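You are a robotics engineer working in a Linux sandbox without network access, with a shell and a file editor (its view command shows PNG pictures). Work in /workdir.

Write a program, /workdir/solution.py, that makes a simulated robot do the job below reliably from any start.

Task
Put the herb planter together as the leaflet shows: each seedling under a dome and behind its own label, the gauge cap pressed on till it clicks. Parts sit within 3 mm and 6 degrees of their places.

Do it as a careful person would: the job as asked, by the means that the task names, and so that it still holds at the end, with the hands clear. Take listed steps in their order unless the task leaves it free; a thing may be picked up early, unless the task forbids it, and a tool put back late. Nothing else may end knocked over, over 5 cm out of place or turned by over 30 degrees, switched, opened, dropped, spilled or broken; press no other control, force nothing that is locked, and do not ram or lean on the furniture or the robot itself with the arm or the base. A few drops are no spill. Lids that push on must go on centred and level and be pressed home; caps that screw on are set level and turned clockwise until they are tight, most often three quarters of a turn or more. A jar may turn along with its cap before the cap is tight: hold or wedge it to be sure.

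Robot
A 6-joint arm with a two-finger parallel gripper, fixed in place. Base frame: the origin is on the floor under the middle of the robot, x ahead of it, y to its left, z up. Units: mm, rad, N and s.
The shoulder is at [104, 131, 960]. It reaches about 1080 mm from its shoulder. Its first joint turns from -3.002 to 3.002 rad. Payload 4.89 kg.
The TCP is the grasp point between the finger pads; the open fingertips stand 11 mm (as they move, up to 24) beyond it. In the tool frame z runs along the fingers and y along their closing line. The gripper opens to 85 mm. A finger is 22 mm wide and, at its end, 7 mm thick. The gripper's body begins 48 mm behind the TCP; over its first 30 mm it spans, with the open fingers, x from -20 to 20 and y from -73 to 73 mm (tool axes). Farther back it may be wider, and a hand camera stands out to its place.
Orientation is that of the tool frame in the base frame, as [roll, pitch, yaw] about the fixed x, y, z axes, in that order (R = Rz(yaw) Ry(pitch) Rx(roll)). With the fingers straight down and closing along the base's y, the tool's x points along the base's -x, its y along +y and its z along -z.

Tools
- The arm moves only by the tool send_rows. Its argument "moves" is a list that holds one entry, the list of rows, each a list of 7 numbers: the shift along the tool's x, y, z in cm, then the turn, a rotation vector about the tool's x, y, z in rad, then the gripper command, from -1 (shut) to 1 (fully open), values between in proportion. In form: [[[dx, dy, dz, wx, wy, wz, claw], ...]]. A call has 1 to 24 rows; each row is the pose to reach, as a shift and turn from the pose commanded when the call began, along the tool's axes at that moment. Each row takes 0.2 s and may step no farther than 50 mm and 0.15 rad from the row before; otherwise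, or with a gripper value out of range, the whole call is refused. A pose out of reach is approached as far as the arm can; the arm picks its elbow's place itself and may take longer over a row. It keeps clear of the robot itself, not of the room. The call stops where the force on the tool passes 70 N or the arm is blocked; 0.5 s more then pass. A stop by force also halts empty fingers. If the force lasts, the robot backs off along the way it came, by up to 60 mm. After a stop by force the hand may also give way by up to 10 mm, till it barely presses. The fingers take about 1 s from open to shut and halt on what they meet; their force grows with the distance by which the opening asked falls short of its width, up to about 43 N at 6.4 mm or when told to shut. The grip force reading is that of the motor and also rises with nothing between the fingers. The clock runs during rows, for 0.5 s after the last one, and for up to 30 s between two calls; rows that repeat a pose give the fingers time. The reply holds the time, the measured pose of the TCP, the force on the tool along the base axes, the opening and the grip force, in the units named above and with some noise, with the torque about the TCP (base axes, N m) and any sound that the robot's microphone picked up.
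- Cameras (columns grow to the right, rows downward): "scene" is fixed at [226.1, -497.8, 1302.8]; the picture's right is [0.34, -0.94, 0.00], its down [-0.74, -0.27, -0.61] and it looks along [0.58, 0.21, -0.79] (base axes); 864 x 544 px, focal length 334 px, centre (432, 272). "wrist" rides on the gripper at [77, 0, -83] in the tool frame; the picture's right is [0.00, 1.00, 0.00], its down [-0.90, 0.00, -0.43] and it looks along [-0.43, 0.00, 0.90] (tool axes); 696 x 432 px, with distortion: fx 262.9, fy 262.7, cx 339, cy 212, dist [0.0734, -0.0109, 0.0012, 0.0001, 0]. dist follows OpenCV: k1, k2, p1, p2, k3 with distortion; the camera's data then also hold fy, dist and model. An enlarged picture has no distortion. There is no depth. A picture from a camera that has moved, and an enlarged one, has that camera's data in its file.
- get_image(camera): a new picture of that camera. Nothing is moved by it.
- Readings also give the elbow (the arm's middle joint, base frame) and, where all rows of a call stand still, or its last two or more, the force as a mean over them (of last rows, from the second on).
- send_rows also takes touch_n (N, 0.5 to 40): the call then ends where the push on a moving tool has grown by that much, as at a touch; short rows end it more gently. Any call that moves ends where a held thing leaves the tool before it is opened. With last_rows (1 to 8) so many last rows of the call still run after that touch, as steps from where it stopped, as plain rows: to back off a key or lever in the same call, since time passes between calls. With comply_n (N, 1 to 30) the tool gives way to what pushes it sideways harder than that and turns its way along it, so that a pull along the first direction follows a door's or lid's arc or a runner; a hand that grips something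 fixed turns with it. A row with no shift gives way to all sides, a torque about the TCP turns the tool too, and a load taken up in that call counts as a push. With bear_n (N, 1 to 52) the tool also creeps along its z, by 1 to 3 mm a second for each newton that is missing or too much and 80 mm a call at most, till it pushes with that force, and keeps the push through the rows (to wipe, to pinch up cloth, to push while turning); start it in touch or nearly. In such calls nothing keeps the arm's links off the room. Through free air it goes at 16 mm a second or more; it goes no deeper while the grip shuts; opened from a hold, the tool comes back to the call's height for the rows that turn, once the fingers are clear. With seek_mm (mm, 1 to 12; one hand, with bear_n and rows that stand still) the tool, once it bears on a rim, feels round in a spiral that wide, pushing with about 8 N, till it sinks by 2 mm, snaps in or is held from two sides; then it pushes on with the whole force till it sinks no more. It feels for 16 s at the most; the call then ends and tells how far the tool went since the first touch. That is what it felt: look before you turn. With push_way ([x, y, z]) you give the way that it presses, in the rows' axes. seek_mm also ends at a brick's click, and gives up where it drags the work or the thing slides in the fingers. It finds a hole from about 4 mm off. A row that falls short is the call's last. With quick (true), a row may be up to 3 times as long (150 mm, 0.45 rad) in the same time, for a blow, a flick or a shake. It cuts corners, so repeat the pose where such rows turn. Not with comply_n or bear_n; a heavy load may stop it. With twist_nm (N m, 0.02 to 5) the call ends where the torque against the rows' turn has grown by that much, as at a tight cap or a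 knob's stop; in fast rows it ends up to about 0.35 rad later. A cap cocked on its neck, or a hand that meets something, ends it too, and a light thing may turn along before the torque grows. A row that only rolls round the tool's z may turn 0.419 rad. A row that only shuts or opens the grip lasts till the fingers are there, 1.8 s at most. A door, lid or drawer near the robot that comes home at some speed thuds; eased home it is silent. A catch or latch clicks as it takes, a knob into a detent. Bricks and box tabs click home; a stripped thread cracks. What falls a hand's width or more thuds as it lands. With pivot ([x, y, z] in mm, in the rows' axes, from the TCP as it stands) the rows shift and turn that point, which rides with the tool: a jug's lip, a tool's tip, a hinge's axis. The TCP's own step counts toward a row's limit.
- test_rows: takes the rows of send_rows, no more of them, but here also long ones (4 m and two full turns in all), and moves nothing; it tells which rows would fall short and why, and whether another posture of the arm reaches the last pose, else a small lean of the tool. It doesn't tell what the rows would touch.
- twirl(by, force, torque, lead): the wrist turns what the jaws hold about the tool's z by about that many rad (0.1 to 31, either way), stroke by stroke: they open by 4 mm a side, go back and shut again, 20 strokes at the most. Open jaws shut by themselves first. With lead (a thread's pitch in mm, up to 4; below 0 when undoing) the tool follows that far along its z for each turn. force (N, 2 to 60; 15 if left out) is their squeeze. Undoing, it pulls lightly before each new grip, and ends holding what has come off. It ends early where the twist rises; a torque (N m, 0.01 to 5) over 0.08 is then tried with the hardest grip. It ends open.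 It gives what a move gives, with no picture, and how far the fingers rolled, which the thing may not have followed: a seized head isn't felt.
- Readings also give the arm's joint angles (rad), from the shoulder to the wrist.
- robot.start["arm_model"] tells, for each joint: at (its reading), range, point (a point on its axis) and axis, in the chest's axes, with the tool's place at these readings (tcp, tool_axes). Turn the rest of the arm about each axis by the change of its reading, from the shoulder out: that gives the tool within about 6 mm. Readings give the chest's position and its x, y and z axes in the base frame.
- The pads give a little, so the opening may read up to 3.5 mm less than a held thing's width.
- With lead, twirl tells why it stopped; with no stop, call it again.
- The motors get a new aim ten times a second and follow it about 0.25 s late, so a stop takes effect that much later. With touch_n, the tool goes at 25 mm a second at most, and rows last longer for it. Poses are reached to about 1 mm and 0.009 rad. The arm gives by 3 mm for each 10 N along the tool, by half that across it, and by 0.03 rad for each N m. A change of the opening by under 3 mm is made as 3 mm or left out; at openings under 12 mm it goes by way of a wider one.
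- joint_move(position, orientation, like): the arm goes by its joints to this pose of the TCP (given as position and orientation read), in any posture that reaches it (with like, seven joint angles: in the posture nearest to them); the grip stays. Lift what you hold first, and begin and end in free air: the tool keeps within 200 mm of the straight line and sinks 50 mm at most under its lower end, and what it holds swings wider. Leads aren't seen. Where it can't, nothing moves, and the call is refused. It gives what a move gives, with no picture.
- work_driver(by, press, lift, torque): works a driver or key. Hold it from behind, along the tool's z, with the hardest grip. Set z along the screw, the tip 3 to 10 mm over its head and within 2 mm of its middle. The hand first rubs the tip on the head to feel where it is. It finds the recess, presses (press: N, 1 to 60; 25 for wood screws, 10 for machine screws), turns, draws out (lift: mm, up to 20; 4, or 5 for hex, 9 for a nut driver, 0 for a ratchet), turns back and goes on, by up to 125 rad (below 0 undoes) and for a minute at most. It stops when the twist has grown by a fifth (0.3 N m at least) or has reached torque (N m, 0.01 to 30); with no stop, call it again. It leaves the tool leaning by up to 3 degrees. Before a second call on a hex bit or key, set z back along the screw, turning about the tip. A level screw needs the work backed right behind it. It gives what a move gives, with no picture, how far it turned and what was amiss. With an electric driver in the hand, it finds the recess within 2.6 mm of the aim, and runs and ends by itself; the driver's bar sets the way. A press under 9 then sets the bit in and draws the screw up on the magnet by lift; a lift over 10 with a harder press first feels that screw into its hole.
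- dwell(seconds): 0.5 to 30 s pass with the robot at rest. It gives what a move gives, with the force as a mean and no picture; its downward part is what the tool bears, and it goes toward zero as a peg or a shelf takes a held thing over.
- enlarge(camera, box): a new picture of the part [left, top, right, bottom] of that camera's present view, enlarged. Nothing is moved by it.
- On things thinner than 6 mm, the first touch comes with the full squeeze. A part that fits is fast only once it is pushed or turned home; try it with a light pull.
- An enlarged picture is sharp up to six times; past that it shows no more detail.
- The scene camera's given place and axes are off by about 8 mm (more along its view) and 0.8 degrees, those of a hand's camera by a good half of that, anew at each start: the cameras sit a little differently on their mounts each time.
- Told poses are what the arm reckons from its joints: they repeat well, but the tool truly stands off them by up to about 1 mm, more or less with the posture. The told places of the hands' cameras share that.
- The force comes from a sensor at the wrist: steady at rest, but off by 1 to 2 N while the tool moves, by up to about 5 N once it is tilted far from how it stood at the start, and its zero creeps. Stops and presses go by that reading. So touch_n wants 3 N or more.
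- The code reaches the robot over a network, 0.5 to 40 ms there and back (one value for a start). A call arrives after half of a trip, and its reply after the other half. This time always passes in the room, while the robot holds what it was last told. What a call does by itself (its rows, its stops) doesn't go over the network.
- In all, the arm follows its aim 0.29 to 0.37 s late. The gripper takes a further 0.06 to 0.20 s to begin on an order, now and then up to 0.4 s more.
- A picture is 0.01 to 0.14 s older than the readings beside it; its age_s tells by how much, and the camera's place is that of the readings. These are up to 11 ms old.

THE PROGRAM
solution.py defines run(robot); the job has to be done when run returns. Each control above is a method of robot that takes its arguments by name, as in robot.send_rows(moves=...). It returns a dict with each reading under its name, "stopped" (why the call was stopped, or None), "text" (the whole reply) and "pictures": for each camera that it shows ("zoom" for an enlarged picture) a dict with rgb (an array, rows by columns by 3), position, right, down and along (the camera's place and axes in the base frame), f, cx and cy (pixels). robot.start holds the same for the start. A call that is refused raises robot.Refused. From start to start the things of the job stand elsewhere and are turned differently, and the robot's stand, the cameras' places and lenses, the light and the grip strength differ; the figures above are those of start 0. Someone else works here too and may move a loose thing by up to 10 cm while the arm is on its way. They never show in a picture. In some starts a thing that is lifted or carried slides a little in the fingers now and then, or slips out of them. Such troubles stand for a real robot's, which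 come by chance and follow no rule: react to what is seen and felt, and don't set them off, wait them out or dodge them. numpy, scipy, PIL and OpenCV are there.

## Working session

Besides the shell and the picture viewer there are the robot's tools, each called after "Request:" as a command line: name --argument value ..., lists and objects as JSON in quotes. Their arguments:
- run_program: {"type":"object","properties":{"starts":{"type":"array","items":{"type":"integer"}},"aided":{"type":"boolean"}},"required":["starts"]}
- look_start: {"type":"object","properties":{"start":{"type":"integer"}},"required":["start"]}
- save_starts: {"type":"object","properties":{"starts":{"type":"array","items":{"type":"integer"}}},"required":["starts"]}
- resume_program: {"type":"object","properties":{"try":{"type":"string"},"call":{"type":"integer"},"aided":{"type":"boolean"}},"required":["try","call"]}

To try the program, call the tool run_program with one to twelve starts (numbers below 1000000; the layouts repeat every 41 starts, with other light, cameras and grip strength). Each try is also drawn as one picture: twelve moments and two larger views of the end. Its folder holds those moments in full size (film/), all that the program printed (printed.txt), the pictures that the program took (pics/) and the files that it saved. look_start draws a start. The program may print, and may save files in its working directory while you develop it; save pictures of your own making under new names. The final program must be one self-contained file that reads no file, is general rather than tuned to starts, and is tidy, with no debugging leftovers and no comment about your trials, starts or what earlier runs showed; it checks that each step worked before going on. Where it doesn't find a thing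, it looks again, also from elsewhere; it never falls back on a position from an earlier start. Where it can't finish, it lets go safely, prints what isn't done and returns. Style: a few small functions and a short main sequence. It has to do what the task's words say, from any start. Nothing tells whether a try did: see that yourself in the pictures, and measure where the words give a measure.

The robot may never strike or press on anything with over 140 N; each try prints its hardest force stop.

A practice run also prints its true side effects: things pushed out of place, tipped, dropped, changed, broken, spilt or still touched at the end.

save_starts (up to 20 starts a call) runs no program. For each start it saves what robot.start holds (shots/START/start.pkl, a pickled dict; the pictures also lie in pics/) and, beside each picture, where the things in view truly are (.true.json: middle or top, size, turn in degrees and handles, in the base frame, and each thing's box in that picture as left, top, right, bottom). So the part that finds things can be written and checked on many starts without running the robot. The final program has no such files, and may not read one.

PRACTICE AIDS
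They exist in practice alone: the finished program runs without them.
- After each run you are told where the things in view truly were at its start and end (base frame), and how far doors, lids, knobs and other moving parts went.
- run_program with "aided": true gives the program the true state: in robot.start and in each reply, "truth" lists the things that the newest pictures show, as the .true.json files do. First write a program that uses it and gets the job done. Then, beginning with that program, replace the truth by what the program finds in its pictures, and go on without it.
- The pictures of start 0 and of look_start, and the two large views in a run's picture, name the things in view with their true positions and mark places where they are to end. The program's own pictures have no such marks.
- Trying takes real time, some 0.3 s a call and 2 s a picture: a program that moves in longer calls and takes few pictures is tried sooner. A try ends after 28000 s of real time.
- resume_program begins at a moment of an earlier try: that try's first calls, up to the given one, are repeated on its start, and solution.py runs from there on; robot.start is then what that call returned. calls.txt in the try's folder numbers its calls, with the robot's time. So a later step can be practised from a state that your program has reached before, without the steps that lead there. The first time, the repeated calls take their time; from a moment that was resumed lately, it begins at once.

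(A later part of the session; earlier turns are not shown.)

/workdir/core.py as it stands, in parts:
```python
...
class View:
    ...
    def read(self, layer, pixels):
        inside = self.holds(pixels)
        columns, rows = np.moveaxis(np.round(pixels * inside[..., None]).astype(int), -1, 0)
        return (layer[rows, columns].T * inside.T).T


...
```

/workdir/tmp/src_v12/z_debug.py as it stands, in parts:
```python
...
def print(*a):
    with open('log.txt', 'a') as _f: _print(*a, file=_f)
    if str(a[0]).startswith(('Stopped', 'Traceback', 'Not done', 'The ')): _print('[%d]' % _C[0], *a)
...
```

```bash
cd /workdir && cat src/f_bench.py
```

```text
# ---------------------------------------------------------------- the robot at its table

class Bench:
    """The robot, what it knows to be on the table, and what it holds."""

    def __init__(self, robot):
        self.robot, self.arm = robot, Arm(robot)
        self.camera = robot.start["pictures"]["wrist"]
        self.lens = inv(self.arm.pose) @ camera_pose(self.camera)
        self.mount, self.balance, self.calibrated = np.eye(4), np.ones(3), False
        self.planter, self.fixtures, self.loose, self.tried = {}, {}, [], []
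        self.held = self.grip = self.grasp = self.origin = None
        self.upset, self.mishap = False, BASE
        self.angles = cycle(np.array([(0, 20), (25, 10), (-25, 28)]) * DEG)

    @property
    def things(self):
        return [*self.planter.values(), *self.fixtures.values(), *self.loose]

    def look(self, points, margin):
        """An enlarged picture of the hand camera that shows the points."""
        camera = self.camera
        local = apply(inv(self.arm.pose @ self.lens), points)
        depth = np.maximum(local[:, 2:], 30)
        squared = ((local[:, :2] / depth) ** 2).sum(axis=1, keepdims=True).clip(0, 2)
        bent = 1 + camera["dist"][0] * squared + camera["dist"][1] * squared**2
        pixels = local[:, :2] / depth * bent * camera["f"] + (camera["cx"], camera["cy"])
        pad, size = margin * camera["f"] / depth.mean(), np.array(camera["rgb"].shape[1::-1])
        box = [*np.clip(pixels.min(axis=0) - pad, 0, size - 40), *np.clip(pixels.max(axis=0) + pad, 40, size)]
        picture = self.robot.enlarge(camera="wrist", box=[float(side) for side in box])["pictures"]["zoom"]
        blockers = [Thing(hand(self.arm.width), self.arm.pose)]
        if self.held:
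            self.held.pose = self.arm.pose @ inv(self.grasp)
            blockers.append(self.held)
        return View(picture, self.mount, self.balance, blockers)

    def look_at(self, thing, margin=10):
        return self.look(apply(thing.pose, thing.shape.skin), margin)

    def vantage(self, target, *way):
        """The nearest pose for such a view that is clear of all things, or None."""
        return next((tool for tool in viewpoints(target, *way)
                     if gaps(tool, hand(85).hull, self.things, TABLE + 110).min() > 20), None)

    def look_from(self, target, reach, distance, side, slant, turn=0):
        """A picture of a place from that side, taken from farther off if things are in the way."""
        tool = self.vantage(target, distance, side, slant, turn)
        if tool is None:
            raise Trouble("a place cannot be looked at")
        self.travel(tool)
        field = rectangle(-reach, reach, -1.5 * reach, 1.5 * reach, 0)[:, 0]
        return self.look(target + apply(spin(side + turn), field), 0)

    def look_around(self, target, reach, others=()):
        """Four close views of a place, from the sides on which the other things hide the least of it."""
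        front, options, views = heading(-self.planter["trough"].pose[:3, 1]), [], []
        for aside, slant in np.array([(0, 0), (-55, 30), (0, 42), (55, 30), (120, 30), (180, 25), (-120, 30)]) * DEG:
            way = 280, front + aside, slant, -aside
            if (tool := self.vantage(target, *way)) is not None:
                seen = visible(target + ring(0, 30)[:, 0], (tool @ self.lens)[:3, 3], others).mean()
                options.append((-round(4 * seen), len(options), way))
        for *_, way in sorted(options):
            with suppress(Trouble):
                if len(views) < 4:
                    views.append(self.look_from(target, reach, *way))
        if not views:
            raise Trouble("a place cannot be looked at")
        return views

    def travel(self, goal):
        """Takes the hand, and what it holds, to the goal without touching anything."""
        points = hand(max(self.arm.width, self.arm.opening)).hull
        if self.held:
            points = np.vstack([points, apply(inv(self.grasp), self.held.shape.hull)])
        for corner in route(self.arm.aim, goal, points, self.things, TABLE + (30 if self.held else 110)):
            if abs(corner - self.arm.aim).max() > 0.5 or norm(turn_of(inv(corner) @ self.arm.aim)) > 0.01:
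                self.move(corner)

    def reaches(self, goal, step=40, **options):
        """Moves straight toward the goal and tells whether it got there; Trouble if the held part is lost."""
        for _ in range(3):
            arrived = self.arm.move(goal, step, **options)
            if self.held and not self.grip.holds(self.arm.reading):
                name, self.held = self.held.shape.name, None
                raise Trouble(f"the {name} slipped out of the fingers")
            if "left the tool" not in str(self.arm.reading["stopped"]):
                break
        return arrived

    def move(self, goal, step=40, **options):
        if not self.reaches(goal, step, **options):
            raise Trouble(f"the arm did not get through ({self.arm.reading['stopped']})")

    def rise(self, height):
        self.move(raised(self.arm.aim, self.arm.aim[2, 3] + height), step=12)

    def track(self, thing, view, shift, enough=0.25):
        """Refits a thing that should be about where it was; Trouble if it is not there."""
        known = thing.pose
        if refit(thing, [view], self.things, on_level(thing, shift), caution=0.04) < enough:
            thing.pose = known
            raise Trouble(f"the {thing.shape.name} is not where it was")


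def find_anywhere(bench, shape):
    """Looks round the robot until a large thing shows."""
    for bearing in np.array([-30, 0, -60, 30, 60, -90, 90]) * DEG:
        target = BASE * (1, 1, 0) + TABLE * Z + 630 * spin(bearing)[:3, 0]
        found = detect(shape, bench.look_from(target, 300, 520, bearing + np.pi, 0), [], shape.rests)
        if found and found[0].match > 0.4:
            return found[0]
    raise Trouble(f"the {shape.name} was not found")


def calibrate(bench):
    """Finds how the camera sits on the hand, and what it shows as white, by looking at the deck from several sides."""
    deck = find_anywhere(bench, DECK)
    side = heading(BASE - deck.middle)
    views = [bench.look_from(deck.middle, 150, distance, side, slant * DEG, turn * DEG)
             for distance, slant, turn in ((330, 0, 0), (300, 12, 80), (240, 30, 0), (300, 12, -80), (250, -12, 0))]
    for _ in range(3):
        sightings = [Thing(DECK, deck.pose) for _ in views]
        for seen, view in zip(sightings, views):
            search(seen, [Sight(seen, view, [])], np.diag([10, 10, 10, 0, 0, 0.02]), rounds=7)
            refine([seen], [view], [], np.diag([5, 5, 5, 0.01, 0.01, 0.02]))
        mount, deck = fit_mount(views, sightings)
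    if min(Sight(deck, view, []).match(deck.pose) for view in views) < 0.5:
        raise Trouble("the camera could not be calibrated")
    white = np.median([view.read(view.image, view.pixels(point)) for view in views
                       for point in apply(deck.pose, Sight(deck, view, []).paint) if view.holds(view.pixels(point))], axis=0)
    bench.mount, bench.balance, bench.calibrated = mount, white.mean() / white, True


def find_trough(bench):
    """Finds the trough and measures it from above. Its front is the side toward the robot."""
    trough = find_anywhere(bench, TROUGH)
    trough.pose = facing(trough.pose, trough.middle - BASE)
    bench.track(trough, bench.look_from(trough.middle, 150, 300, heading(-trough.pose[:3, 1]), 0), 4, 0.4)
    bench.planter["trough"] = trough


def showing(thing, views, others):
    return [view for view in views if Sight(thing, view, others).shown > 0.6]


def find_all(shape, views, others, rests):
    """The things of that shape, in one of the resting poses, on which the views agree; best first."""
    found = distinct([thing for view in views for thing in detect(shape, view, others, rests) if thing.match > 0.25])
    for thing in found:
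        seen = showing(thing, views, others)
        if seen:
            refit(thing, seen, others, on_level(thing, 3, 0.05))
        thing.match *= min(1, 0.4 + 0.3 * len(seen))
    return [thing for thing in distinct(found) if thing.match > 0.25]


def find_strays(bench, shape, views):
    """What might be things of that shape, wherever and however they have fallen."""
    grid = apply(bench.planter["trough"].pose, np.mgrid[-620:580:6, -330:430:6, 2:130:6].reshape(3, -1).T)
    found = []
    for spot in stray_colour(shape, views, bench.things, grid, bench.mishap):
        nearest = sorted((view for view in views if view.holds(view.pixels(spot), 20)),
                         key=lambda view: norm(view.pose[:3, 3] - spot))
        if nearest:
            found.append(fit_anyhow(shape, spot, nearest[:4], bench.things))
    return found


def examine(bench, part, seat=None):
    """Looks closely at a part that may have fallen or been knocked, and returns its match."""
    others = [thing for thing in bench.things if thing is not part]
    views = bench.look_around(part.middle, part.shape.size + 45, others)
    found = fit_anyhow(part.shape, apply(part.pose, part.shape.paint).mean(axis=0), views, others, [part.pose])
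    if seat is not None:
        seated = Thing(part.shape, seat)
        if refit(seated, views, others, on_level(seated, 1), caution=0.04) > max(0.2, found.match - 0.06):
            found = seated
    sunk = max(0, TABLE - apply(found.pose, part.shape.hull)[:, 2].min())
    part.pose, part.match = shifted(found.pose, sunk * Z), found.match
    return part.match


def find_leaflet(trough, views):
    """The leaflet that stands somewhere behind the trough and faces it, as a list of one or none."""
    leaflets = [Thing(LEAFLET, trough.pose @ frame((x, y, -TABLE)) @ LEAFLET.rests[0])
                for x, y in product(range(-225, 226, 75), range(130, 300, 50))]
    for leaflet in leaflets:
        seen = [view for view in views if Sight(leaflet, view, []).shown > 0.3] or views
        search(leaflet, [Sight(leaflet, view, []) for view in seen], on_level(leaflet, 25, 0.12), rounds=7)
        refine([leaflet], seen, [], on_level(leaflet, 10, 0.05), reaches=(6, 3, 1.5))
    return [leaflet for leaflet in distinct(leaflets)[:1] if leaflet.match > 0.4]


def find_stands(bench):
    """The tray and the board, where all three of their seedlings or labels still stand in them."""
    for stand, shapes in (TRAY, SEEDLINGS), (BOARD, LABELS):
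        places = np.array([thing.pose[:2, 3] for thing in bench.loose if thing.shape in shapes and thing.in_holder])
        if len(places) == 3:
            along = np.linalg.svd(places - places.mean(axis=0))[2][0]
            pose = frame((*places.mean(axis=0), TABLE), heading(along) * Z)
            yield Thing(stand, facing(pose, bench.planter["trough"].pose[:3, 1]))


def still_there(thing, views, others):
    enough, seen = max(0.25, 0.6 * thing.match), showing(thing, views, others)
    return seen and refit(thing, seen, others, on_level(thing, 2), caution=0.04) > enough


def look_over(bench):
    """Views that cover the whole table, from another angle each time."""
    trough, (aside, slant), views = bench.planter["trough"].pose, next(bench.angles), []
    spots = [(x, y, 30) for row, y in enumerate((-150, 30, 210)) for x in (380, 120, -140, -400)[::(-1) ** row]]
    for spot in apply(trough, np.array(spots)):
        with suppress(Trouble):
            views.append(bench.look_from(spot, 180, 410, heading(-trough[:3, 1]) + aside, slant, -aside))
    if not views:
        raise Trouble("the table cannot be looked at")
    return views


def tries(bench, thing):
    """How often the robot has reached for the thing in vain."""
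    return sum(other.shape is thing.shape and norm(other.middle - thing.middle) < 20 for other in bench.tried)


def promise(bench, thing):
    return thing.match - 0.1 * tries(bench, thing) - max(0, norm(thing.middle - bench.planter["trough"].middle) - 550) / 500


def candidates(bench, shape, count, views):
    """What may be the missing things of that shape. After an upset, the likeliest are looked at closely."""
    found = find_all(shape, views, bench.things, shape.rests)
    if not bench.upset:
        return found
    found, examined = distinct(found + find_strays(bench, shape, views), 0.08), []
    for thing in sorted(found, key=lambda thing: -promise(bench, thing))[:count + 3]:
        if sum(other.match > 0.4 for other in examined) < count:
            with suppress(Trouble):
                examine(bench, thing)
                examined.append(thing)
    return examined


def survey(bench, wanted):
    """Finds the planter, the leaflet and the parts that are still wanted, looking again while any is missing."""
    def apart(thing):
        return all(other.distance(thing.middle) > 5 and norm(other.middle - thing.middle) > 20 for other in bench.loose)

    for enough in 0.24, 0.19, 0.14:
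        views = look_over(bench)
        if LEAFLET not in bench.fixtures:
            bench.fixtures.update((LEAFLET, leaflet) for leaflet in find_leaflet(bench.planter["trough"], views))
        bench.loose = [thing for thing in bench.loose if not tries(bench, thing) and still_there(thing, views, bench.things)]
        missing = Counter(wanted) - Counter(thing.shape for thing in bench.loose)
        found = [thing for shape, count in missing.items() for thing in candidates(bench, shape, count, views)]
        for thing in sorted(found, key=lambda thing: -promise(bench, thing)):
            if missing[thing.shape] and thing.match > enough and apart(thing):
                bench.loose.append(thing)
                missing[thing.shape] -= 1
        bench.fixtures.update((stand.shape, stand) for stand in find_stands(bench))
        if LEAFLET in bench.fixtures and not any(missing.values()):
            return
        bench.upset |= any(missing.values())
```

```bash
cd /workdir && cat src/g_job.py
```

```text
# ---------------------------------------------------------------- the job

@dataclass
class Step:
    """A part, the earlier part that takes it, and its seat in that part's frame.

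    The part hovers `hover` over its seat, meets the opening at `entry`, has `play` sideways there,
    and is let go `drop` over its seat. A close fit has a `hook`: the point of the part that goes
    first, and that point's way past the rim as shifts (x, y, z) and tilts (degrees about x and y).
    """
    name: str
    shape: Shape
    host: str
    seat: tuple
    hover: float
    entry: float
    play: float
    drop: float = 0
    hook: tuple = None


SIDES = "left", "middle", "right"
DECK_HOOK = (143, 53, 0), [(0, 0, 2, 0, 0), (-2.5, -2.5, 3.3, -4.5, 3), (-2.5, -2.5, -3.3, -4.5, 3),
                           (2.2, 2.2, -6.3, -4.5, 3), (1.8, 1.8, -7, 0, 0)]
CAP_HOOK = (10.3, 0, 0), [(0, 0, 3, 0, 0), (2.2, 0, 2, 0, 14), (2.2, 0, -2.7, 0, 14), (-4, 0, -3.7, 0, 14),
                          (-4, 0, -4, 0, 6), (-3.5, 0, -4, 0, 0)]
STEPS = [Step("deck", DECK, "trough", (0, 0, 58), 25, 11, 2, hook=DECK_HOOK),
         *(Step(f"{side} pot", POT, "deck", (x, HOLE_Y, -41), 66, 46, 4, drop=2) for side, x in zip(SIDES, POT_XS)),
         *(Step(herb.name, herb, f"{side} pot", (0, 0, 4), 60, 46, 3, drop=11) for side, herb in zip(SIDES, SEEDLINGS)),
         Step("gauge tube", TUBE, "deck", (GAUGE_X, HOLE_Y, -52), 66, 57, 0.9),
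         Step("gauge float", FLOAT, "gauge tube", (0, 0, 5), 92, 83, 2),
         Step("gauge cap", CAP, "gauge tube", (0, 0, 81), 38, 7, 1.2, hook=CAP_HOOK),
         *(Step(f"{side} dome", DOME, f"{side} pot", (0, 0, 50), 62, 8, 1.5) for side in SIDES),
         *(Step(tag.name, tag, "deck", (x, SLOT_Y, 6), 24, 14, 1.2) for x, tag in zip(POT_XS, LABELS))]


def seat_of(bench, step, height=0):
    return shifted(bench.planter[step.host].pose @ frame(step.seat), height * Z)


def is_seated(part, seat, within=3.5, degrees=6):
    off = inv(seat) @ (facing(part.pose, seat[:3, 1]) if part.shape in LABELS else part.pose)
    turn = np.arccos(off[2, 2].clip(-1, 1)) if part.shape.round else norm(turn_of(off))
    return norm(apply(off, part.shape.middle) - part.shape.middle) < within and turn < degrees * DEG


def plan(bench, part, step):
    return best_grasp(part, seat_of(bench, step, step.drop), bench.things)


def pick(bench, part, choice):
    """Takes the part up with the chosen grip and grasp."""
    if not choice:
        raise Trouble(f"no grasp reaches the {part.shape.name}")
    arm, (grip, grasp) = bench.arm, choice
    arm.opening = grip.wide
    tool = part.pose @ grasp
    out, tips = way_out(tool), apply(tool, fingertip(grip.width) * Z)
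    back = ((apply(part.pose, part.shape.hull) - tips) @ out).max() + 18
    bench.travel(raised(shifted(tool, back * out), TABLE + 135 + tool[2, 3] - tips[2]))
    bench.track(part, bench.look_at(part, 40), 4, 0.55 * part.match)
    bench.move(shifted(part.pose @ grasp, back * out), step=20)
    bench.track(part, bench.look_at(part), 2.5, 0.55 * part.match)
    bench.move(shifted(part.pose @ grasp, (back - 4) * out))
    bench.reaches(shifted(part.pose @ grasp, -grip.sink * out), step=4, touch_n=4)
    if norm((arm.pose - part.pose @ grasp)[:3, 3]) > 4:
        raise Trouble(f"the fingers were blocked on their way to the {part.shape.name}")
    for opening in grip.closing:
        arm.grip(opening)
    bench.loose.remove(part)
    if not grip.holds(arm.reading):
        arm.grip(grip.wide)
        raise Trouble(f"the fingers missed the {part.shape.name}")
    bench.held, bench.grip, bench.grasp, bench.origin = part, grip, grasp, part.pose
    bench.rise(48)


def measure_hold(bench, view, doubt):
    """Finds how the held part truly sits between the fingers, searching wider the greater the doubt."""
    part, tool, sway = bench.held, bench.arm.pose, bench.grip.sway + 0.04 * doubt
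    lever = part.middle - apply(tool, (fingertip(bench.arm.width) - 6) * Z)
    shifts = [(1 + doubt) * tool[:3, 0], 0.3 * tool[:3, 1], 2 * Z]
    turns = [0.008 * tool[:3, 0], sway * tool[:3, 1], 0.008 * tool[:3, 2]]
    spread = np.array([[*shift, 0, 0, 0] for shift in shifts] + [[*np.cross(turn, lever), *turn] for turn in turns])
    if sway:
        refit(part, [view], [], spread, rounds=5, caution=0.04)
    if bench.grip.soft and sum(Sight(part, view, []).rate(part.pose[None]))[0] < 0.25:
        raise Trouble(f"the {part.shape.name} is not seen in the fingers")
    bench.grasp = inv(part.pose) @ tool


def line_up(bench, step, doubt):
    """Brings the held part over its seat, measures both afresh, and returns the part's pose in the seat."""
    part, host = bench.held, bench.planter[step.host]
    goal = seat_of(bench, step, step.drop)
    cost, seating = best_seating(part.shape, bench.grip, bench.grasp, goal, bench.things)
    if cost == np.inf:
        raise Trouble(f"the {part.shape.name} cannot be seated as it is held")
    turn = inv(goal) @ seating
    bench.travel(seat_of(bench, step, step.hover) @ turn @ bench.grasp)
    opening = apply(seat_of(bench, step), ring(step.entry, 25)[:, 0])
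    view = bench.look(np.vstack([apply(bench.arm.pose @ inv(bench.grasp), part.shape.skin), opening]), 8)
    measure_hold(bench, view, doubt)
    bench.tried.clear()
    with suppress(Trouble):  # a host that is out of sight from here keeps its last measured place
        if host.shape is DECK:
            bench.track(host, bench.look_at(host), 1.5)
        elif host.shape.round and view.holds(view.pixels(opening)).mean() > 0.7:
            bench.track(host, view, 1.5)
    return seat_of(bench, step) @ turn


def lower(bench, seat, height):
    """Lowers the held part to that height over the seat, or until it touches; returns the height reached."""
    bench.reaches(shifted(seat, height * Z) @ bench.grasp, step=2, touch_n=4)
    return (bench.arm.pose @ inv(bench.grasp))[2, 3] - seat[2, 3]


def tip_in(bench, step, rim):
    """Lifts and tilts the held part, dips its low edge past the rim, draws it against the rim and rights it.

    A round part is tilted the way that raises the hand.
    """
    edge, marks = map(np.array, step.hook)
    towards = spin(heading(bench.grasp[:3, 2] - 0.05 * bench.grasp[:3, 0]) * step.shape.round)
    way = [mark for a, b in zip([0 * marks[0], *marks], marks) for mark in np.linspace(a, b, 6)[1:]]
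    moves = [frame(edge + mark[:3], np.append(mark[3:], 0) * DEG) @ frame(-edge) for mark in way]
    bench.arm.send([rim @ towards @ move @ inv(towards) @ bench.grasp for move in moves], touch_n=18)


def insert(bench, step):
    """Puts the held part into its seat, trying around the opening wherever it lands on the rim."""
    for doubt, spread in enumerate((1, 1.4, 2)):
        seat = line_up(bench, step, doubt)
        bench.move(shifted(seat, (step.hover - 2) * Z) @ bench.grasp)
        for k in range(7):
            aim = shifted(seat, bool(k) * spread * step.play * spin(k + spread)[:3, 0])
            if k:
                bench.move(shifted(aim, (step.entry + 4) * Z) @ bench.grasp, step=5)
            height = lower(bench, aim, step.drop or -2.5)
            if step.hook and abs(height - step.entry) < 4:
                tip_in(bench, step, shifted(aim, height * Z))
                height = lower(bench, aim, -2.5)
            if height < step.drop + 3.5:
                return seat
            bench.move(shifted(aim, max(step.entry + 4, height + 2) * Z) @ bench.grasp, step=5)
    raise Trouble(f"the {step.name} does not go in")


def let_go(bench, pose):
    """Opens the fingers, leaving the held part at that pose, and lifts them clear of it."""
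    part, grip = bench.held, bench.grip
    bench.arm.grip(grip.width + grip.slack)
    part.pose, bench.held = pose, None
    bench.loose.append(part)
    bench.rise(grip.length + 50)


def set_down(bench, pose):
    """Takes the held part over the pose and lowers it till it is there or touches."""
    bench.travel(shifted(pose, 48 * Z) @ bench.grasp)
    bench.move(shifted(pose, 46 * Z) @ bench.grasp)
    lower(bench, pose, -1)
    let_go(bench, bench.arm.pose @ inv(bench.grasp))


def free_spots(bench, shape, others):
    """For each way to lie flat, the pose where the table has the most room for the shape within easy reach."""
    trough = bench.planter["trough"].pose
    spots = apply(trough, np.mgrid[-360:361:20, -160:101:20, 0:1].reshape(3, -1).T)
    rests = [pose for pose in (*shape.rests, *shape.falls) if abs(pose[2, 2]) < 0.5] or shape.rests
    for turn, rest in product((-90, 0, 180), rests):
        pose = spin(heading(trough[:3, 0]) + turn * DEG) @ rest
        shifts = (spots - apply(pose, shape.middle)) * (1, 1, 0)
        room = np.min([thing.distance(apply(pose, shape.hull) + shifts[:, None]).min(axis=1) for thing in others], axis=0)
        best = np.argmax(np.minimum(room, 100) - 0.2 * abs(norm((spots - BASE)[:, :2], axis=1) - 680))
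        if room[best] > 15:
            yield shifted(pose, shifts[best])


def drag(bench, part, others):
    """Draws a part a little toward freer room and easier reach, with the shut fingertips resting on it."""
    def room(way):
        clear = np.array([other.distance(hull + share * way).min() for other in others for share in (0.3, 0.6, 1)])
        return np.minimum(np.minimum(clear, 4 * clear), 30).sum() - max(0, norm((part.middle + way - BASE)[:2]) - 950)

    hull = apply(part.pose, part.shape.hull)
    way = max((45 * spin(turn * DEG)[:3, 0] for turn in range(0, 360, 20)), key=room)
    tool = poking(hull[np.argmax(hull[:, 2] - 0.4 * norm((hull - part.middle)[:, :2], axis=1))], others)
    bench.arm.grip(0)
    bench.travel(shifted(tool, 30 * Z))
    bench.reaches(shifted(tool, -8 * Z), step=2, touch_n=3)
    bench.arm.send([bench.arm.aim] * 4 + glide(bench.arm.aim, shifted(bench.arm.aim, way), 3), bear_n=6)
    bench.arm.aim = bench.arm.pose


def lay_aside(bench, part, step):
    """Lays an awkwardly placed part on a free spot of the table, from where it can be taken to its seat."""
    shape, others = part.shape, [thing for thing in bench.things if thing is not part]
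    for pose in free_spots(bench, shape, others):
        choice = best_grasp(part, pose, others)
        if choice and best_grasp(Thing(shape, pose), seat_of(bench, step, step.drop), others):
            pick(bench, part, choice)
            return set_down(bench, best_seating(shape, *choice, pose, others)[1])
    if part.match > 0.3:
        drag(bench, part, others)
    raise Trouble(f"no grasp reaches the {shape.name}")


def place(bench, step):
    """Takes the step's part to its seat and makes sure that it stays there."""
    seat = seat_of(bench, step)
    parts = [thing for thing in bench.loose if thing.shape is step.shape]
    part = min(parts, key=lambda thing: norm(thing.middle - seat[:3, 3]), default=None)
    if not part:
        raise Trouble(f"the {step.name} was not found")
    bench.tried.append(replace(part))
    if bench.upset and min(0.22, 0.6 * part.match) > examine(bench, part, seat):
        raise Trouble(f"the {step.name} is not where it was")
    if not is_seated(part, seat):
        if step.shape in LABELS:
            part.pose = facing(part.pose, seat[:3, 1])
        choice = plan(bench, part, step)
        if not choice:
            lay_aside(bench, part, step)
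            examine(bench, part)
            choice = plan(bench, part, step)
        pick(bench, part, choice)
        let_go(bench, insert(bench, step))
        bench.track(part, bench.look_at(part), 1.5)
    bench.loose.remove(part)
    bench.planter[step.name], bench.tried = part, []


def review(bench):
    """Measures afresh, from several sides, how the parts sit in the planter."""
    views = bench.look_around(bench.planter["deck"].middle + 25 * Z, 100)
    for part in bench.planter.values():
        if part.shape in (DECK, POT):
            refit(part, views, bench.things, on_level(part, 1.5), caution=0.04)
        elif part.shape in (CAP, DOME, *LABELS):
            for scale in 1, 0.5:
                refit(part, views, bench.things, scale * np.diag([2, 2, 2, 0.08, 0.08, 0.08]), rounds=5, caution=0.02)


def straighten(bench, part, seat):
    """Stands a leaning part upright by closing the fingers on it where it belongs; a round one from two sides."""
    grip = part.shape.grips[0]
    others = [thing for thing in bench.things if thing is not part and thing.shape not in (TUBE, FLOAT)]
    lean = apply(part.pose, grip.foot + grip.length / 2 * Z) - apply(seat, grip.foot + grip.length / 2 * Z)
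    opening = grip.width + 12 + grip.length * norm(part.pose[:2, 2])
    for turns in [(0, 180), (90, 270)][:1 + part.shape.round]:
        tool = most_upright([shifted(seat @ grasp, lean * (1, 1, 0)) for tilt in range(-40, 41, 5)
                             for grasp in grasps(replace(grip, turns=turns), tilt * DEG)], opening, others)
        bench.arm.opening = opening
        bench.travel(shifted(tool, 60 * Z))
        bench.move(tool, step=4, touch_n=4)
        bench.move(shifted(tool, -(lean @ tool[:3, 1]) * tool[:3, 1]), step=4)
        lean -= (lean @ tool[:3, 1]) * tool[:3, 1]
        bench.arm.grip(0)
        bench.arm.grip(opening)
        bench.rise(60)
    part.pose = seat


def askew(bench):
    """The parts that are in their holes but lean, with the poses that they should have."""
    for step in (step for step in STEPS if step.shape in (CAP, *LABELS) and step.name in bench.planter):
        part, seat, limits = bench.planter[step.name], seat_of(bench, step), (3, 3.5)
        if step.shape is CAP:
            seat, limits = bench.planter["deck"].pose @ frame((GAUGE_X, HOLE_Y, 29)), (2, 2)
        if part.match > 0.2 and is_seated(part, seat, 22, 25) and not is_seated(part, seat, *limits):
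            yield part, seat


def true_up(bench):
    """The gauge and the labels have play in their holes; this measures them and straightens those that lean."""
    review(bench)
    for _ in range(3):
        for part, seat in list(askew(bench)):
            straighten(bench, part, seat)
            review(bench)


def press_cap(bench):
    """Presses the cap straight down with the shut fingers until it clicks."""
    arm, others = bench.arm, [thing for thing in bench.things if thing.shape not in (CAP, FLOAT)]
    true_up(bench)
    for force in 50, 60, 60:
        if arm.clicked:
            return
        tool = poking(apply(bench.planter["gauge cap"].pose, 54 * Z), others)
        arm.grip(0)
        bench.travel(shifted(tool, 20 * Z))
        arm.move(shifted(tool, -8 * Z), step=2, touch_n=4)
        while not arm.clicked and arm.reading["ft_force"][2] < force and arm.aim[2, 3] > tool[2, 3] - 40:
            if not arm.send([shifted(arm.aim, -1.5 * Z)] * 2):
                break
        bench.rise(90)
        true_up(bench)


def inspect(bench):
    """Checks that the gauge, the domes and the labels, which sit loosely, are all still as they belong."""
    true_up(bench)
    for step in (step for step in STEPS if step.shape in (DOME, *LABELS)):
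        part = bench.planter[step.name]
        if part.match < 0.2 or not is_seated(part, seat_of(bench, step)):
            bench.loose.append(bench.planter.pop(step.name))
    if bench.loose:
        raise Trouble(f"the {bench.loose[0].shape.name} is out of its seat")


def withdraw(bench):
    """Sets down whatever is held, if possible where it came from, and lifts the hand clear."""
    with suppress(Trouble):
        if bench.held:
            bench.rise(30)
            set_down(bench, bench.origin)
    with suppress(Trouble):
        if bench.held:
            lower(bench, bench.arm.aim @ inv(bench.grasp), TABLE - 5 - bench.arm.aim[2, 3])
            let_go(bench, bench.arm.pose @ inv(bench.grasp))
    with suppress(Trouble):
        bench.rise(max(0, TABLE + 230 - bench.arm.aim[2, 3]))


def steps_left(bench):
    return [step for step in STEPS if step.name not in bench.planter]


def assemble(bench):
    """Does whatever steps of the leaflet are not done yet."""
    for step in STEPS:
        if step.name not in bench.planter:
            if step.shape is CAP:
                bench.arm.clicked = False
            place(bench, step)
        if step.shape is CAP and not bench.arm.clicked:
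            press_cap(bench)
    inspect(bench)


def run(robot):
    bench, setbacks = Bench(robot), Counter()
    while setbacks[len(bench.planter)] < 6:
        try:
            if not bench.calibrated:
                calibrate(bench)
            if not bench.planter:
                find_trough(bench)
            survey(bench, [step.shape for step in steps_left(bench)])
            assemble(bench)
            break
        except Trouble as trouble:
            print(f"Stopped short, as {trouble}.")
            bench.upset, bench.mishap = True, bench.arm.pose[:3, 3]
            withdraw(bench)
            setbacks[len(bench.planter)] += 1
    undone = [step.name for step in steps_left(bench)] + ["the cap's click"] * (not bench.arm.clicked)
    print(f"Not done: {', '.join(undone)}." if undone else "The planter is put together.")
```

```bash
cd /workdir && cat src/z_debug.py && sh build.sh && ls runs | sed 's/.*start//' | awk '{print $1%41}' | sort -n | uniq -c | awk '{printf "%s:%s ", $2, $1}'
```

```text
# ---- practice only
import time, pickle, traceback
np.set_printoptions(precision=1, suppress=True, linewidth=200)
_print = print
def print(*a):
    with open('log.txt', 'a') as _f: _print(*a, file=_f)
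    if str(a[0]).startswith(('Stopped', 'Traceback', 'Not done', 'The ')): _print('[%d]' % _C[0], *a)
_N = [0]; _T = []
def _true(t):
    c = [o for o in _T if 'centre' in o and t.shape.name.split()[-1] == o['name'].split()[-1]]
    if not c: return ''
    o = min(c, key=lambda o: norm(np.array(o['centre']) - t.middle))
    return 'ERR %s %.1f tilt %s' % ((t.middle - o['centre'])[:2], t.pose[2, 3] - o['foot_top_z'][0], o['tilt'])
def _draw(view, things, others, name):
    im = np.clip(view.image, 0, 255).astype(np.uint8).copy()
    for t in things:
        for u, v in view.pixels(apply(t.pose, Sight(t, view, others).edges[:, 0])):
            if abs(u) < 5000 and abs(v) < 5000: cv2.circle(im, (int(round(u)), int(round(v))), 1, (255, 0, 255), -1)
    _N[0] += 1; cv2.imwrite('d%03d_%s.jpg' % (_N[0], name.replace(' ', '_')), im[..., ::-1])
def _wrap(owner, name, after):
    old = getattr(owner, name) if not isinstance(owner, dict) else owner[name]
    def new(*a, **k):
        pre = after(None, None, *a, **k); t0 = time.time()
        try: r = old(*a, **k)
        except Trouble as e:
            after('err', (pre, e, time.time() - t0), *a, **k); raise
        after('ok', (pre, r, time.time() - t0), *a, **k); return r
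    if isinstance(owner, dict): owner[name] = new
    else: setattr(owner, name, new)
def _track(st, x, bench, thing, view, *a, **k):
    if st is None: return thing.pose
    print('   track', thing.shape.name, thing.pose[:3, 3], '%.2f' % (heading(thing.pose[:3, 0]) / DEG) * (not thing.shape.round), 'moved', (thing.pose - x[0])[:3, 3], 'm%.2f' % thing.match, '#%d' % (_N[0] + 1), '' if st == 'ok' else 'FAIL', _true(thing))
    _draw(view, [thing], bench.things, thing.shape.name)
_wrap(Bench, 'track', _track)
def _hold(st, x, bench, view, doubt):
    if st is None: return bench.held.pose
    d = bench.held.pose @ inv(x[0]); R = bench.arm.pose[:3, :3]
    print('   hold foot(tool)', np.round(np.ravel(Sight(bench.held, view, []).rate(bench.held.pose[None])) * 100) if bench.grip.soft else '', (bench.held.pose - x[0])[:3, 3] @ R, 'turn', turn_of(d) @ R / DEG, 'm%.2f' % bench.held.match, 'w', bench.arm.width, '#%d' % (_N[0] + 1), '' if st == 'ok' else 'FAIL', _true(bench.held))
    _draw(view, [bench.held], [], 'held')
_wrap(globals(), 'measure_hold', _hold)
def _survey(st, x, bench, *a):
    if st is None: return
    print('survey %.0fs' % x[2], 'mount', bench.mount[:3, 3], turn_of(bench.mount) * 1000, 'wb', bench.balance * 100)
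    for t in bench.loose + [bench.planter['trough']]: print('  >', t.shape.name, t.middle, round(heading(t.pose[:3, 0]) / DEG, 1), 'lying' * bool(t.pose[2, 2] < .8), '%.2f' % t.match)
_wrap(globals(), 'survey', _survey)
def _place(st, x, bench, step):
    if st is None:
        print('PLACE', step.name, 'call', _C[0], 't', bench.arm.reading['time_s']); _save(bench); _H[0] = step.name; _B[0] = bench
_wrap(globals(), 'place', _place)
def _pick(st, x, bench, part, choice):
    if st == 'ok': print('   tilt %.0f roll %.2f w %.1f f %.1f' % (np.arctan2(bench.grasp[2, 0], -bench.grasp[2, 2]) / DEG, posture(bench.arm.pose).roll, bench.arm.width, bench.arm.reading['finger_force']))
_wrap(globals(), 'pick', _pick)
def _press(st, x, bench):
    if st: print('PRESS', st, bench.arm.clicked, 'call', _C[0])
_wrap(globals(), 'press_cap', _press)
def _inspect(st, x, bench):
    if st is None: _save(bench); print('INSPECT call', _C[0]); return
    for s in STEPS[10:]:
        p = bench.planter.get(s.name)
        if p is not None:
            off = inv(seat_of(bench, s)) @ p.pose; print('   ', s.name, apply(off, p.shape.middle) - p.shape.middle, 'tilt %.1f' % (np.arccos(min(1, off[2, 2])) / DEG), '%.2f' % p.match, _true(p))
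    for p in bench.loose: print('    OUT', p.shape.name, p.pose[:3, 3], turn_of(p.pose) / DEG, '%.2f' % p.match)
_wrap(globals(), 'inspect', _inspect)
def _review(st, x, bench):
    if st != 'ok': return
    p = bench.planter['gauge cap']; off = inv(bench.planter['deck'].pose @ frame((GAUGE_X, HOLE_Y, 29))) @ p.pose
    print('   GAUGE', apply(off, p.shape.middle) - p.shape.middle, 'tilt %.1f' % (np.arccos(min(1, off[2, 2])) / DEG), 'm%.2f' % p.match, _true(p), '| tube', _true(Thing(TUBE, seat_of(bench, STEPS[7]))), 'call', _C[0])
_wrap(globals(), 'review', _review)
def _straight(st, x, bench, part, seat):
    if st is None: print('  STRAIGHTEN', part.shape.name, part.middle - apply(seat, part.shape.middle), 'tilt %.1f' % (np.arccos(min(1, part.pose[2, 2])) / DEG), _true(part), 'call', _C[0])
_wrap(globals(), 'straighten', _straight)
def _insert(st, x, bench, step):
    if st is None: print('  INSERT call', _C[0]); return
    if st == 'ok': print('   in at', (bench.arm.pose @ inv(bench.grasp) - x[1])[:3, 3], 'seat', x[1][:3, 3], bench.arm.reading['ft_force'])
    else: print('   TROUBLE', x[1])
_wrap(globals(), 'insert', _insert)
_V = []
def _around(st, x, bench, *a):
    if st == 'ok': _V[:] = x[1]
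_wrap(Bench, 'look_around', _around)
def _examine(st, x, bench, part, seat=None):
    if st is None: return part.middle, part.match
    print('   examine', part.shape.name, x[0][0], 'm%.2f ->' % x[0][1], part.middle, 'tilt %.0f' % (np.arccos(np.clip(part.pose[2, 2], -1, 1)) / DEG), 'm%.2f' % part.match, '#%d' % (_N[0] + 1), '%.0fs' % x[2], _true(part))
    if st != 'ok': return
    ims = []
    for v in _V:
        im = np.clip(v.image, 0, 255).astype(np.uint8).copy()
        for u, w in v.pixels(apply(part.pose, Sight(part, v, bench.things).edges[:, 0])):
            if abs(u) < 5000 and abs(w) < 5000: cv2.circle(im, (int(round(u)), int(round(w))), 1, (255, 0, 255), -1)
        ims.append(cv2.resize(im, (696, 432)))
    _N[0] += 1; cv2.imwrite('d%03d_exam_%s.jpg' % (_N[0], part.shape.name.replace(' ', '_')), np.vstack([np.hstack(ims[:2]), np.hstack(ims[2:])])[..., ::-1])
_wrap(globals(), 'examine', _examine)
def _strays(st, x, bench, shape, views):
    if st is None: _save(bench)
    if st == 'ok': print('   strays', shape.name, 'call', _C[0], '%.0fs' % x[2], ' '.join('%s/%.2f' % (t.middle.round(), t.match) for t in x[1]))
_wrap(globals(), 'find_strays', _strays)
def _about(st, x, bench, part, step):
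    if st is None: print('  TURN ABOUT', part.shape.name)
_wrap(globals(), 'lay_aside', _about)
def _drag(st, x, bench, part, others):
    if st: print('  DRAG', part.shape.name, st, part.middle, '->', bench.arm.pose[:3, 3], bench.arm.pose[:3, 2], bench.arm.reading['ft_force'], 'call', _C[0])
_wrap(globals(), 'drag', _drag)
_DROPS = {}; _D = dict(way=0, on=None); _B = [None]
def _inject(k):
    """Opens the hand in mid-carry, as a slip would."""
    b = _B[0]
    if b is None or not b.held: _D['way'] = 0; return False
    if not _DROPS.get(_H[0]): return False
    rows = k['moves'][0]; last = np.zeros(3)
    for i, row in enumerate(rows):
        _D['way'] += 10 * norm(np.array(row[:3]) - last); last = np.array(row[:3])
        if _D['way'] > _DROPS[_H[0]][0]:
            for r in rows[i:]: r[6] = min(1, r[6] + 0.35)
            print('      DROP injected', _H[0], _DROPS[_H[0]].pop(0), 'call', _C[0]); _DROPS['_fresh'] = True
            if len(rows) < 24: rows += [list(rows[-1])] * min(3, 24 - len(rows))
            return True
_C = [0]; _H = ['']; _SEEN = set()
class _Robot:
    def __init__(s, r): s.r = r; s.start = r.start; s.Refused = r.Refused
    def __getattr__(s, n):
        def f(**k):
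            if n == 'send_rows': _inject(k)
            _C[0] += 1; r = getattr(s.r, n)(**k)
            if r['stopped']: print('      [%d] stop:' % _C[0], str(r['stopped']).replace('the force on the tool changed by as much', 'touch').replace('stopped in ', '')[:40], np.array(r['position']), r['ft_force'], r['gripper_width'])
            if n == 'send_rows' and 'short' in r['text']: print('      [%d] SHORT' % _C[0], np.array(r['position']), np.round(r['orientation'], 2).tolist(), [l[:300] for l in r['text'].split('\n') if 'short' in l])
            if r.get('truth'):
                _T[:] = r['truth']
                for o in _T:
                    if o.get('tilt', 0) > 8 and n == 'enlarge' and o['name'] != _H[0] and 'leaflet' not in o['name']:
                        key = (o['name'], tuple(np.round(np.array(o['centre']) / 8)))
                        if key not in _SEEN: _SEEN.add(key); print('      TILTED', o['name'], o['centre'], o['tilt'], o['yaw'], o['foot_top_z'])
            for l in r['text'].split('\n'):
                if 'sound' in l or 'heard' in l: print('      [%d]' % _C[0], l)
            return r
        return f
_SKIP = dict(on=False, fails=Counter(), gone=set())
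def _withdraw(st, x, bench):
    if st is None or not _SKIP['on']: return
    if _DROPS.get('_fresh'): _DROPS['_fresh'] = False; _SKIP['fails'][_H[0]] = 0; return
    _SKIP['fails'][_H[0]] += 1
    if _SKIP['fails'][_H[0]] >= 3 and _H[0] != 'deck' and steps_left(bench):
        for s in steps_left(bench):
            if s.name == _H[0] or s.host in _SKIP['gone']:
                print('Stopped: SKIP', s.name); _SKIP['gone'].add(s.name); bench.planter[s.name] = Thing(s.shape, shifted(seat_of(bench, s), -300 * Z))
                if s.shape is CAP: bench.arm.clicked = True
        globals()['inspect'] = lambda b: None
_wrap(globals(), 'withdraw', _withdraw)
_SH = {v.name: v for v in [TROUGH, DECK, LEAFLET, TRAY, BOARD, POT, TUBE, FLOAT, CAP, DOME] + SEEDLINGS + LABELS}
def _save(bench):
    L = lambda ts: [(t.shape.name, t.pose.tolist(), float(t.match)) for t in ts]
    open('state_%d.txt' % _C[0], 'w').write(repr(dict(call=_C[0], mount=bench.mount.tolist(), balance=bench.balance.tolist(), lens=bench.lens.tolist(), clicked=bench.arm.clicked, planter=dict(zip(bench.planter, L(bench.planter.values()))), fixtures=L(bench.fixtures.values()), upset=bench.upset, loose=L(bench.loose), aim=bench.arm.aim.tolist(), opening=float(bench.arm.opening),
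        camera={k: np.array(bench.camera[k]).tolist() for k in ('dist', 'f', 'cx', 'cy')})))
def _load(robot, S):
    b = Bench.__new__(Bench); b.robot, b.arm = robot, Arm(robot); b.camera = dict(S['camera'], rgb=np.zeros((432, 696, 3))); b.lens, b.mount = np.array(S['lens']), np.array(S['mount'])
    L = lambda ts: [Thing(_SH[n], np.array(p), m) for n, p, m in ts]
    P = S['planter'] if isinstance(S['planter'], dict) else dict(zip(['trough'] + [s.name for s in STEPS], S['planter'])); b.calibrated = True; b.arm.clicked = S.get('clicked', False); b.angles = cycle(np.array([(25, 10), (-25, 28), (0, 20)]) * DEG)
    b.planter, b.fixtures, b.loose = dict(zip(P, L(P.values()))), {t.shape: t for t in L(S['fixtures'])}, L(S['loose']); b.fixtures.update((t.shape, t) for t in find_stands(b)); b.upset = S.get('upset', False); b.held = b.grasp = None; b.mishap = b.arm.pose[:3, 3]; b.balance = np.array(S.get('balance', (1, 1, 1.))); b.tried = []; b.arm.aim, b.arm.opening = np.array(S['aim']), S['opening']; _C[0] = S['call']
    return b
_STATE = None
_run = run
def run(robot):
    global Bench, survey
    try:
        if _STATE is not None:
            b = _load(_Robot(robot), _STATE); Bench = lambda r: b; real = survey
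            def survey(*a): globals()['survey'] = real
        _run(_Robot(robot))
    except Exception: print(traceback.format_exc()[:10] + traceback.format_exc()[-500:])
0:22 1:17 2:7 3:6 4:5 5:4 6:11 7:11 8:4 9:4 10:4 11:2 12:3 13:2 14:8 15:3 16:1 17:1 18:2 19:3 20:3 21:7 22:4 23:2 24:2 25:2 26:5 27:1 28:3 29:2 30:1 
```

```bash
cd /workdir && awk 'length>120 {print FILENAME": "FNR": "length}' src/[a-g]_*.py; python - <<'E'
import ast,collections
src=open('core.py').read(); t=ast.parse(src)
names=collections.Counter(n.id for n in ast.walk(t) if isinstance(n,ast.Name) and isinstance(n.ctx,ast.Load))
attrs=collections.Counter(n.attr for n in ast.walk(t) if isinstance(n,ast.Attribute) and isinstance(n.ctx,ast.Load))
for n in ast.walk(t):
    if isinstance(n,(ast.FunctionDef,ast.ClassDef)) and not names[n.name] and not attrs[n.name]: print('unused def',n.name)
    if isinstance(n,(ast.Import,ast.ImportFrom)):
        for a in n.names:
            if not names[a.asname or a.name]: print('unused import',a.name)
    if isinstance(n,ast.Name) and isinstance(n.ctx,ast.Store) and not names[n.id] and not attrs[n.id]: print('unused var',n.id,n.lineno)
    if isinstance(n,ast.Attribute) and isinstance(n.ctx,ast.Store) and not attrs[n.attr]: print('unused attr',n.attr,n.lineno)
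for f in ast.walk(t):
    if isinstance(f,ast.FunctionDef):
        loads={n.id for n in ast.walk(f) if isinstance(n,ast.Name) and isinstance(n.ctx,ast.Load)}
        for n in ast.walk(f):
            if isinstance(n,ast.Name) and isinstance(n.ctx,ast.Store) and n.id not in loads and n.id!='_': print('unused local',f.name,n.id)
        for a in f.args.args:
            if a.arg not in loads and a.arg!='self': print('unused arg',f.name,a.arg)
        if f.end_lineno-f.lineno>22: print('long',f.name,f.end_lineno-f.lineno+1)
E
grep -n '#' core.py | grep -v -- '-----'
```

```text
src/b_shapes.py: 77: 121
src/b_shapes.py: 199: 121
src/b_shapes.py: 201: 121
src/b_shapes.py: 205: 127
src/b_shapes.py: 208: 124
src/b_shapes.py: 229: 123
src/b_shapes.py: 230: 125
src/b_shapes.py: 247: 129
src/b_shapes.py: 252: 132
src/b_shapes.py: 255: 137
src/b_shapes.py: 257: 127
src/d_vision.py: 242: 123
src/d_vision.py: 270: 129
src/d_vision.py: 275: 121
src/d_vision.py: 278: 123
src/d_vision.py: 281: 127
src/d_vision.py: 311: 122
src/e_plan.py: 60: 122
src/e_plan.py: 93: 127
src/e_plan.py: 101: 121
src/e_plan.py: 102: 122
src/e_plan.py: 121: 128
src/f_bench.py: 132: 125
src/f_bench.py: 229: 124
src/f_bench.py: 255: 125
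src/g_job.py: 177: 122
unused def run
unused def __post_init__
unused def __post_init__
unused def __init__
unused def __init__
unused def __init__
unused def __init__
unused var _ 1034
unused var _ 1457
unused var _ 636
unused var _ 994
unused var _ 975
unused var _ 1035
long edge_offsets 24
long refine 29
long pick 25
unused arg outline eye
450:# For each colour: its hue, how far the hue may stray, and the ranges of saturation and brightness.
1283:    with suppress(Trouble):  # a host that is out of sight from here keeps its last measured place
```

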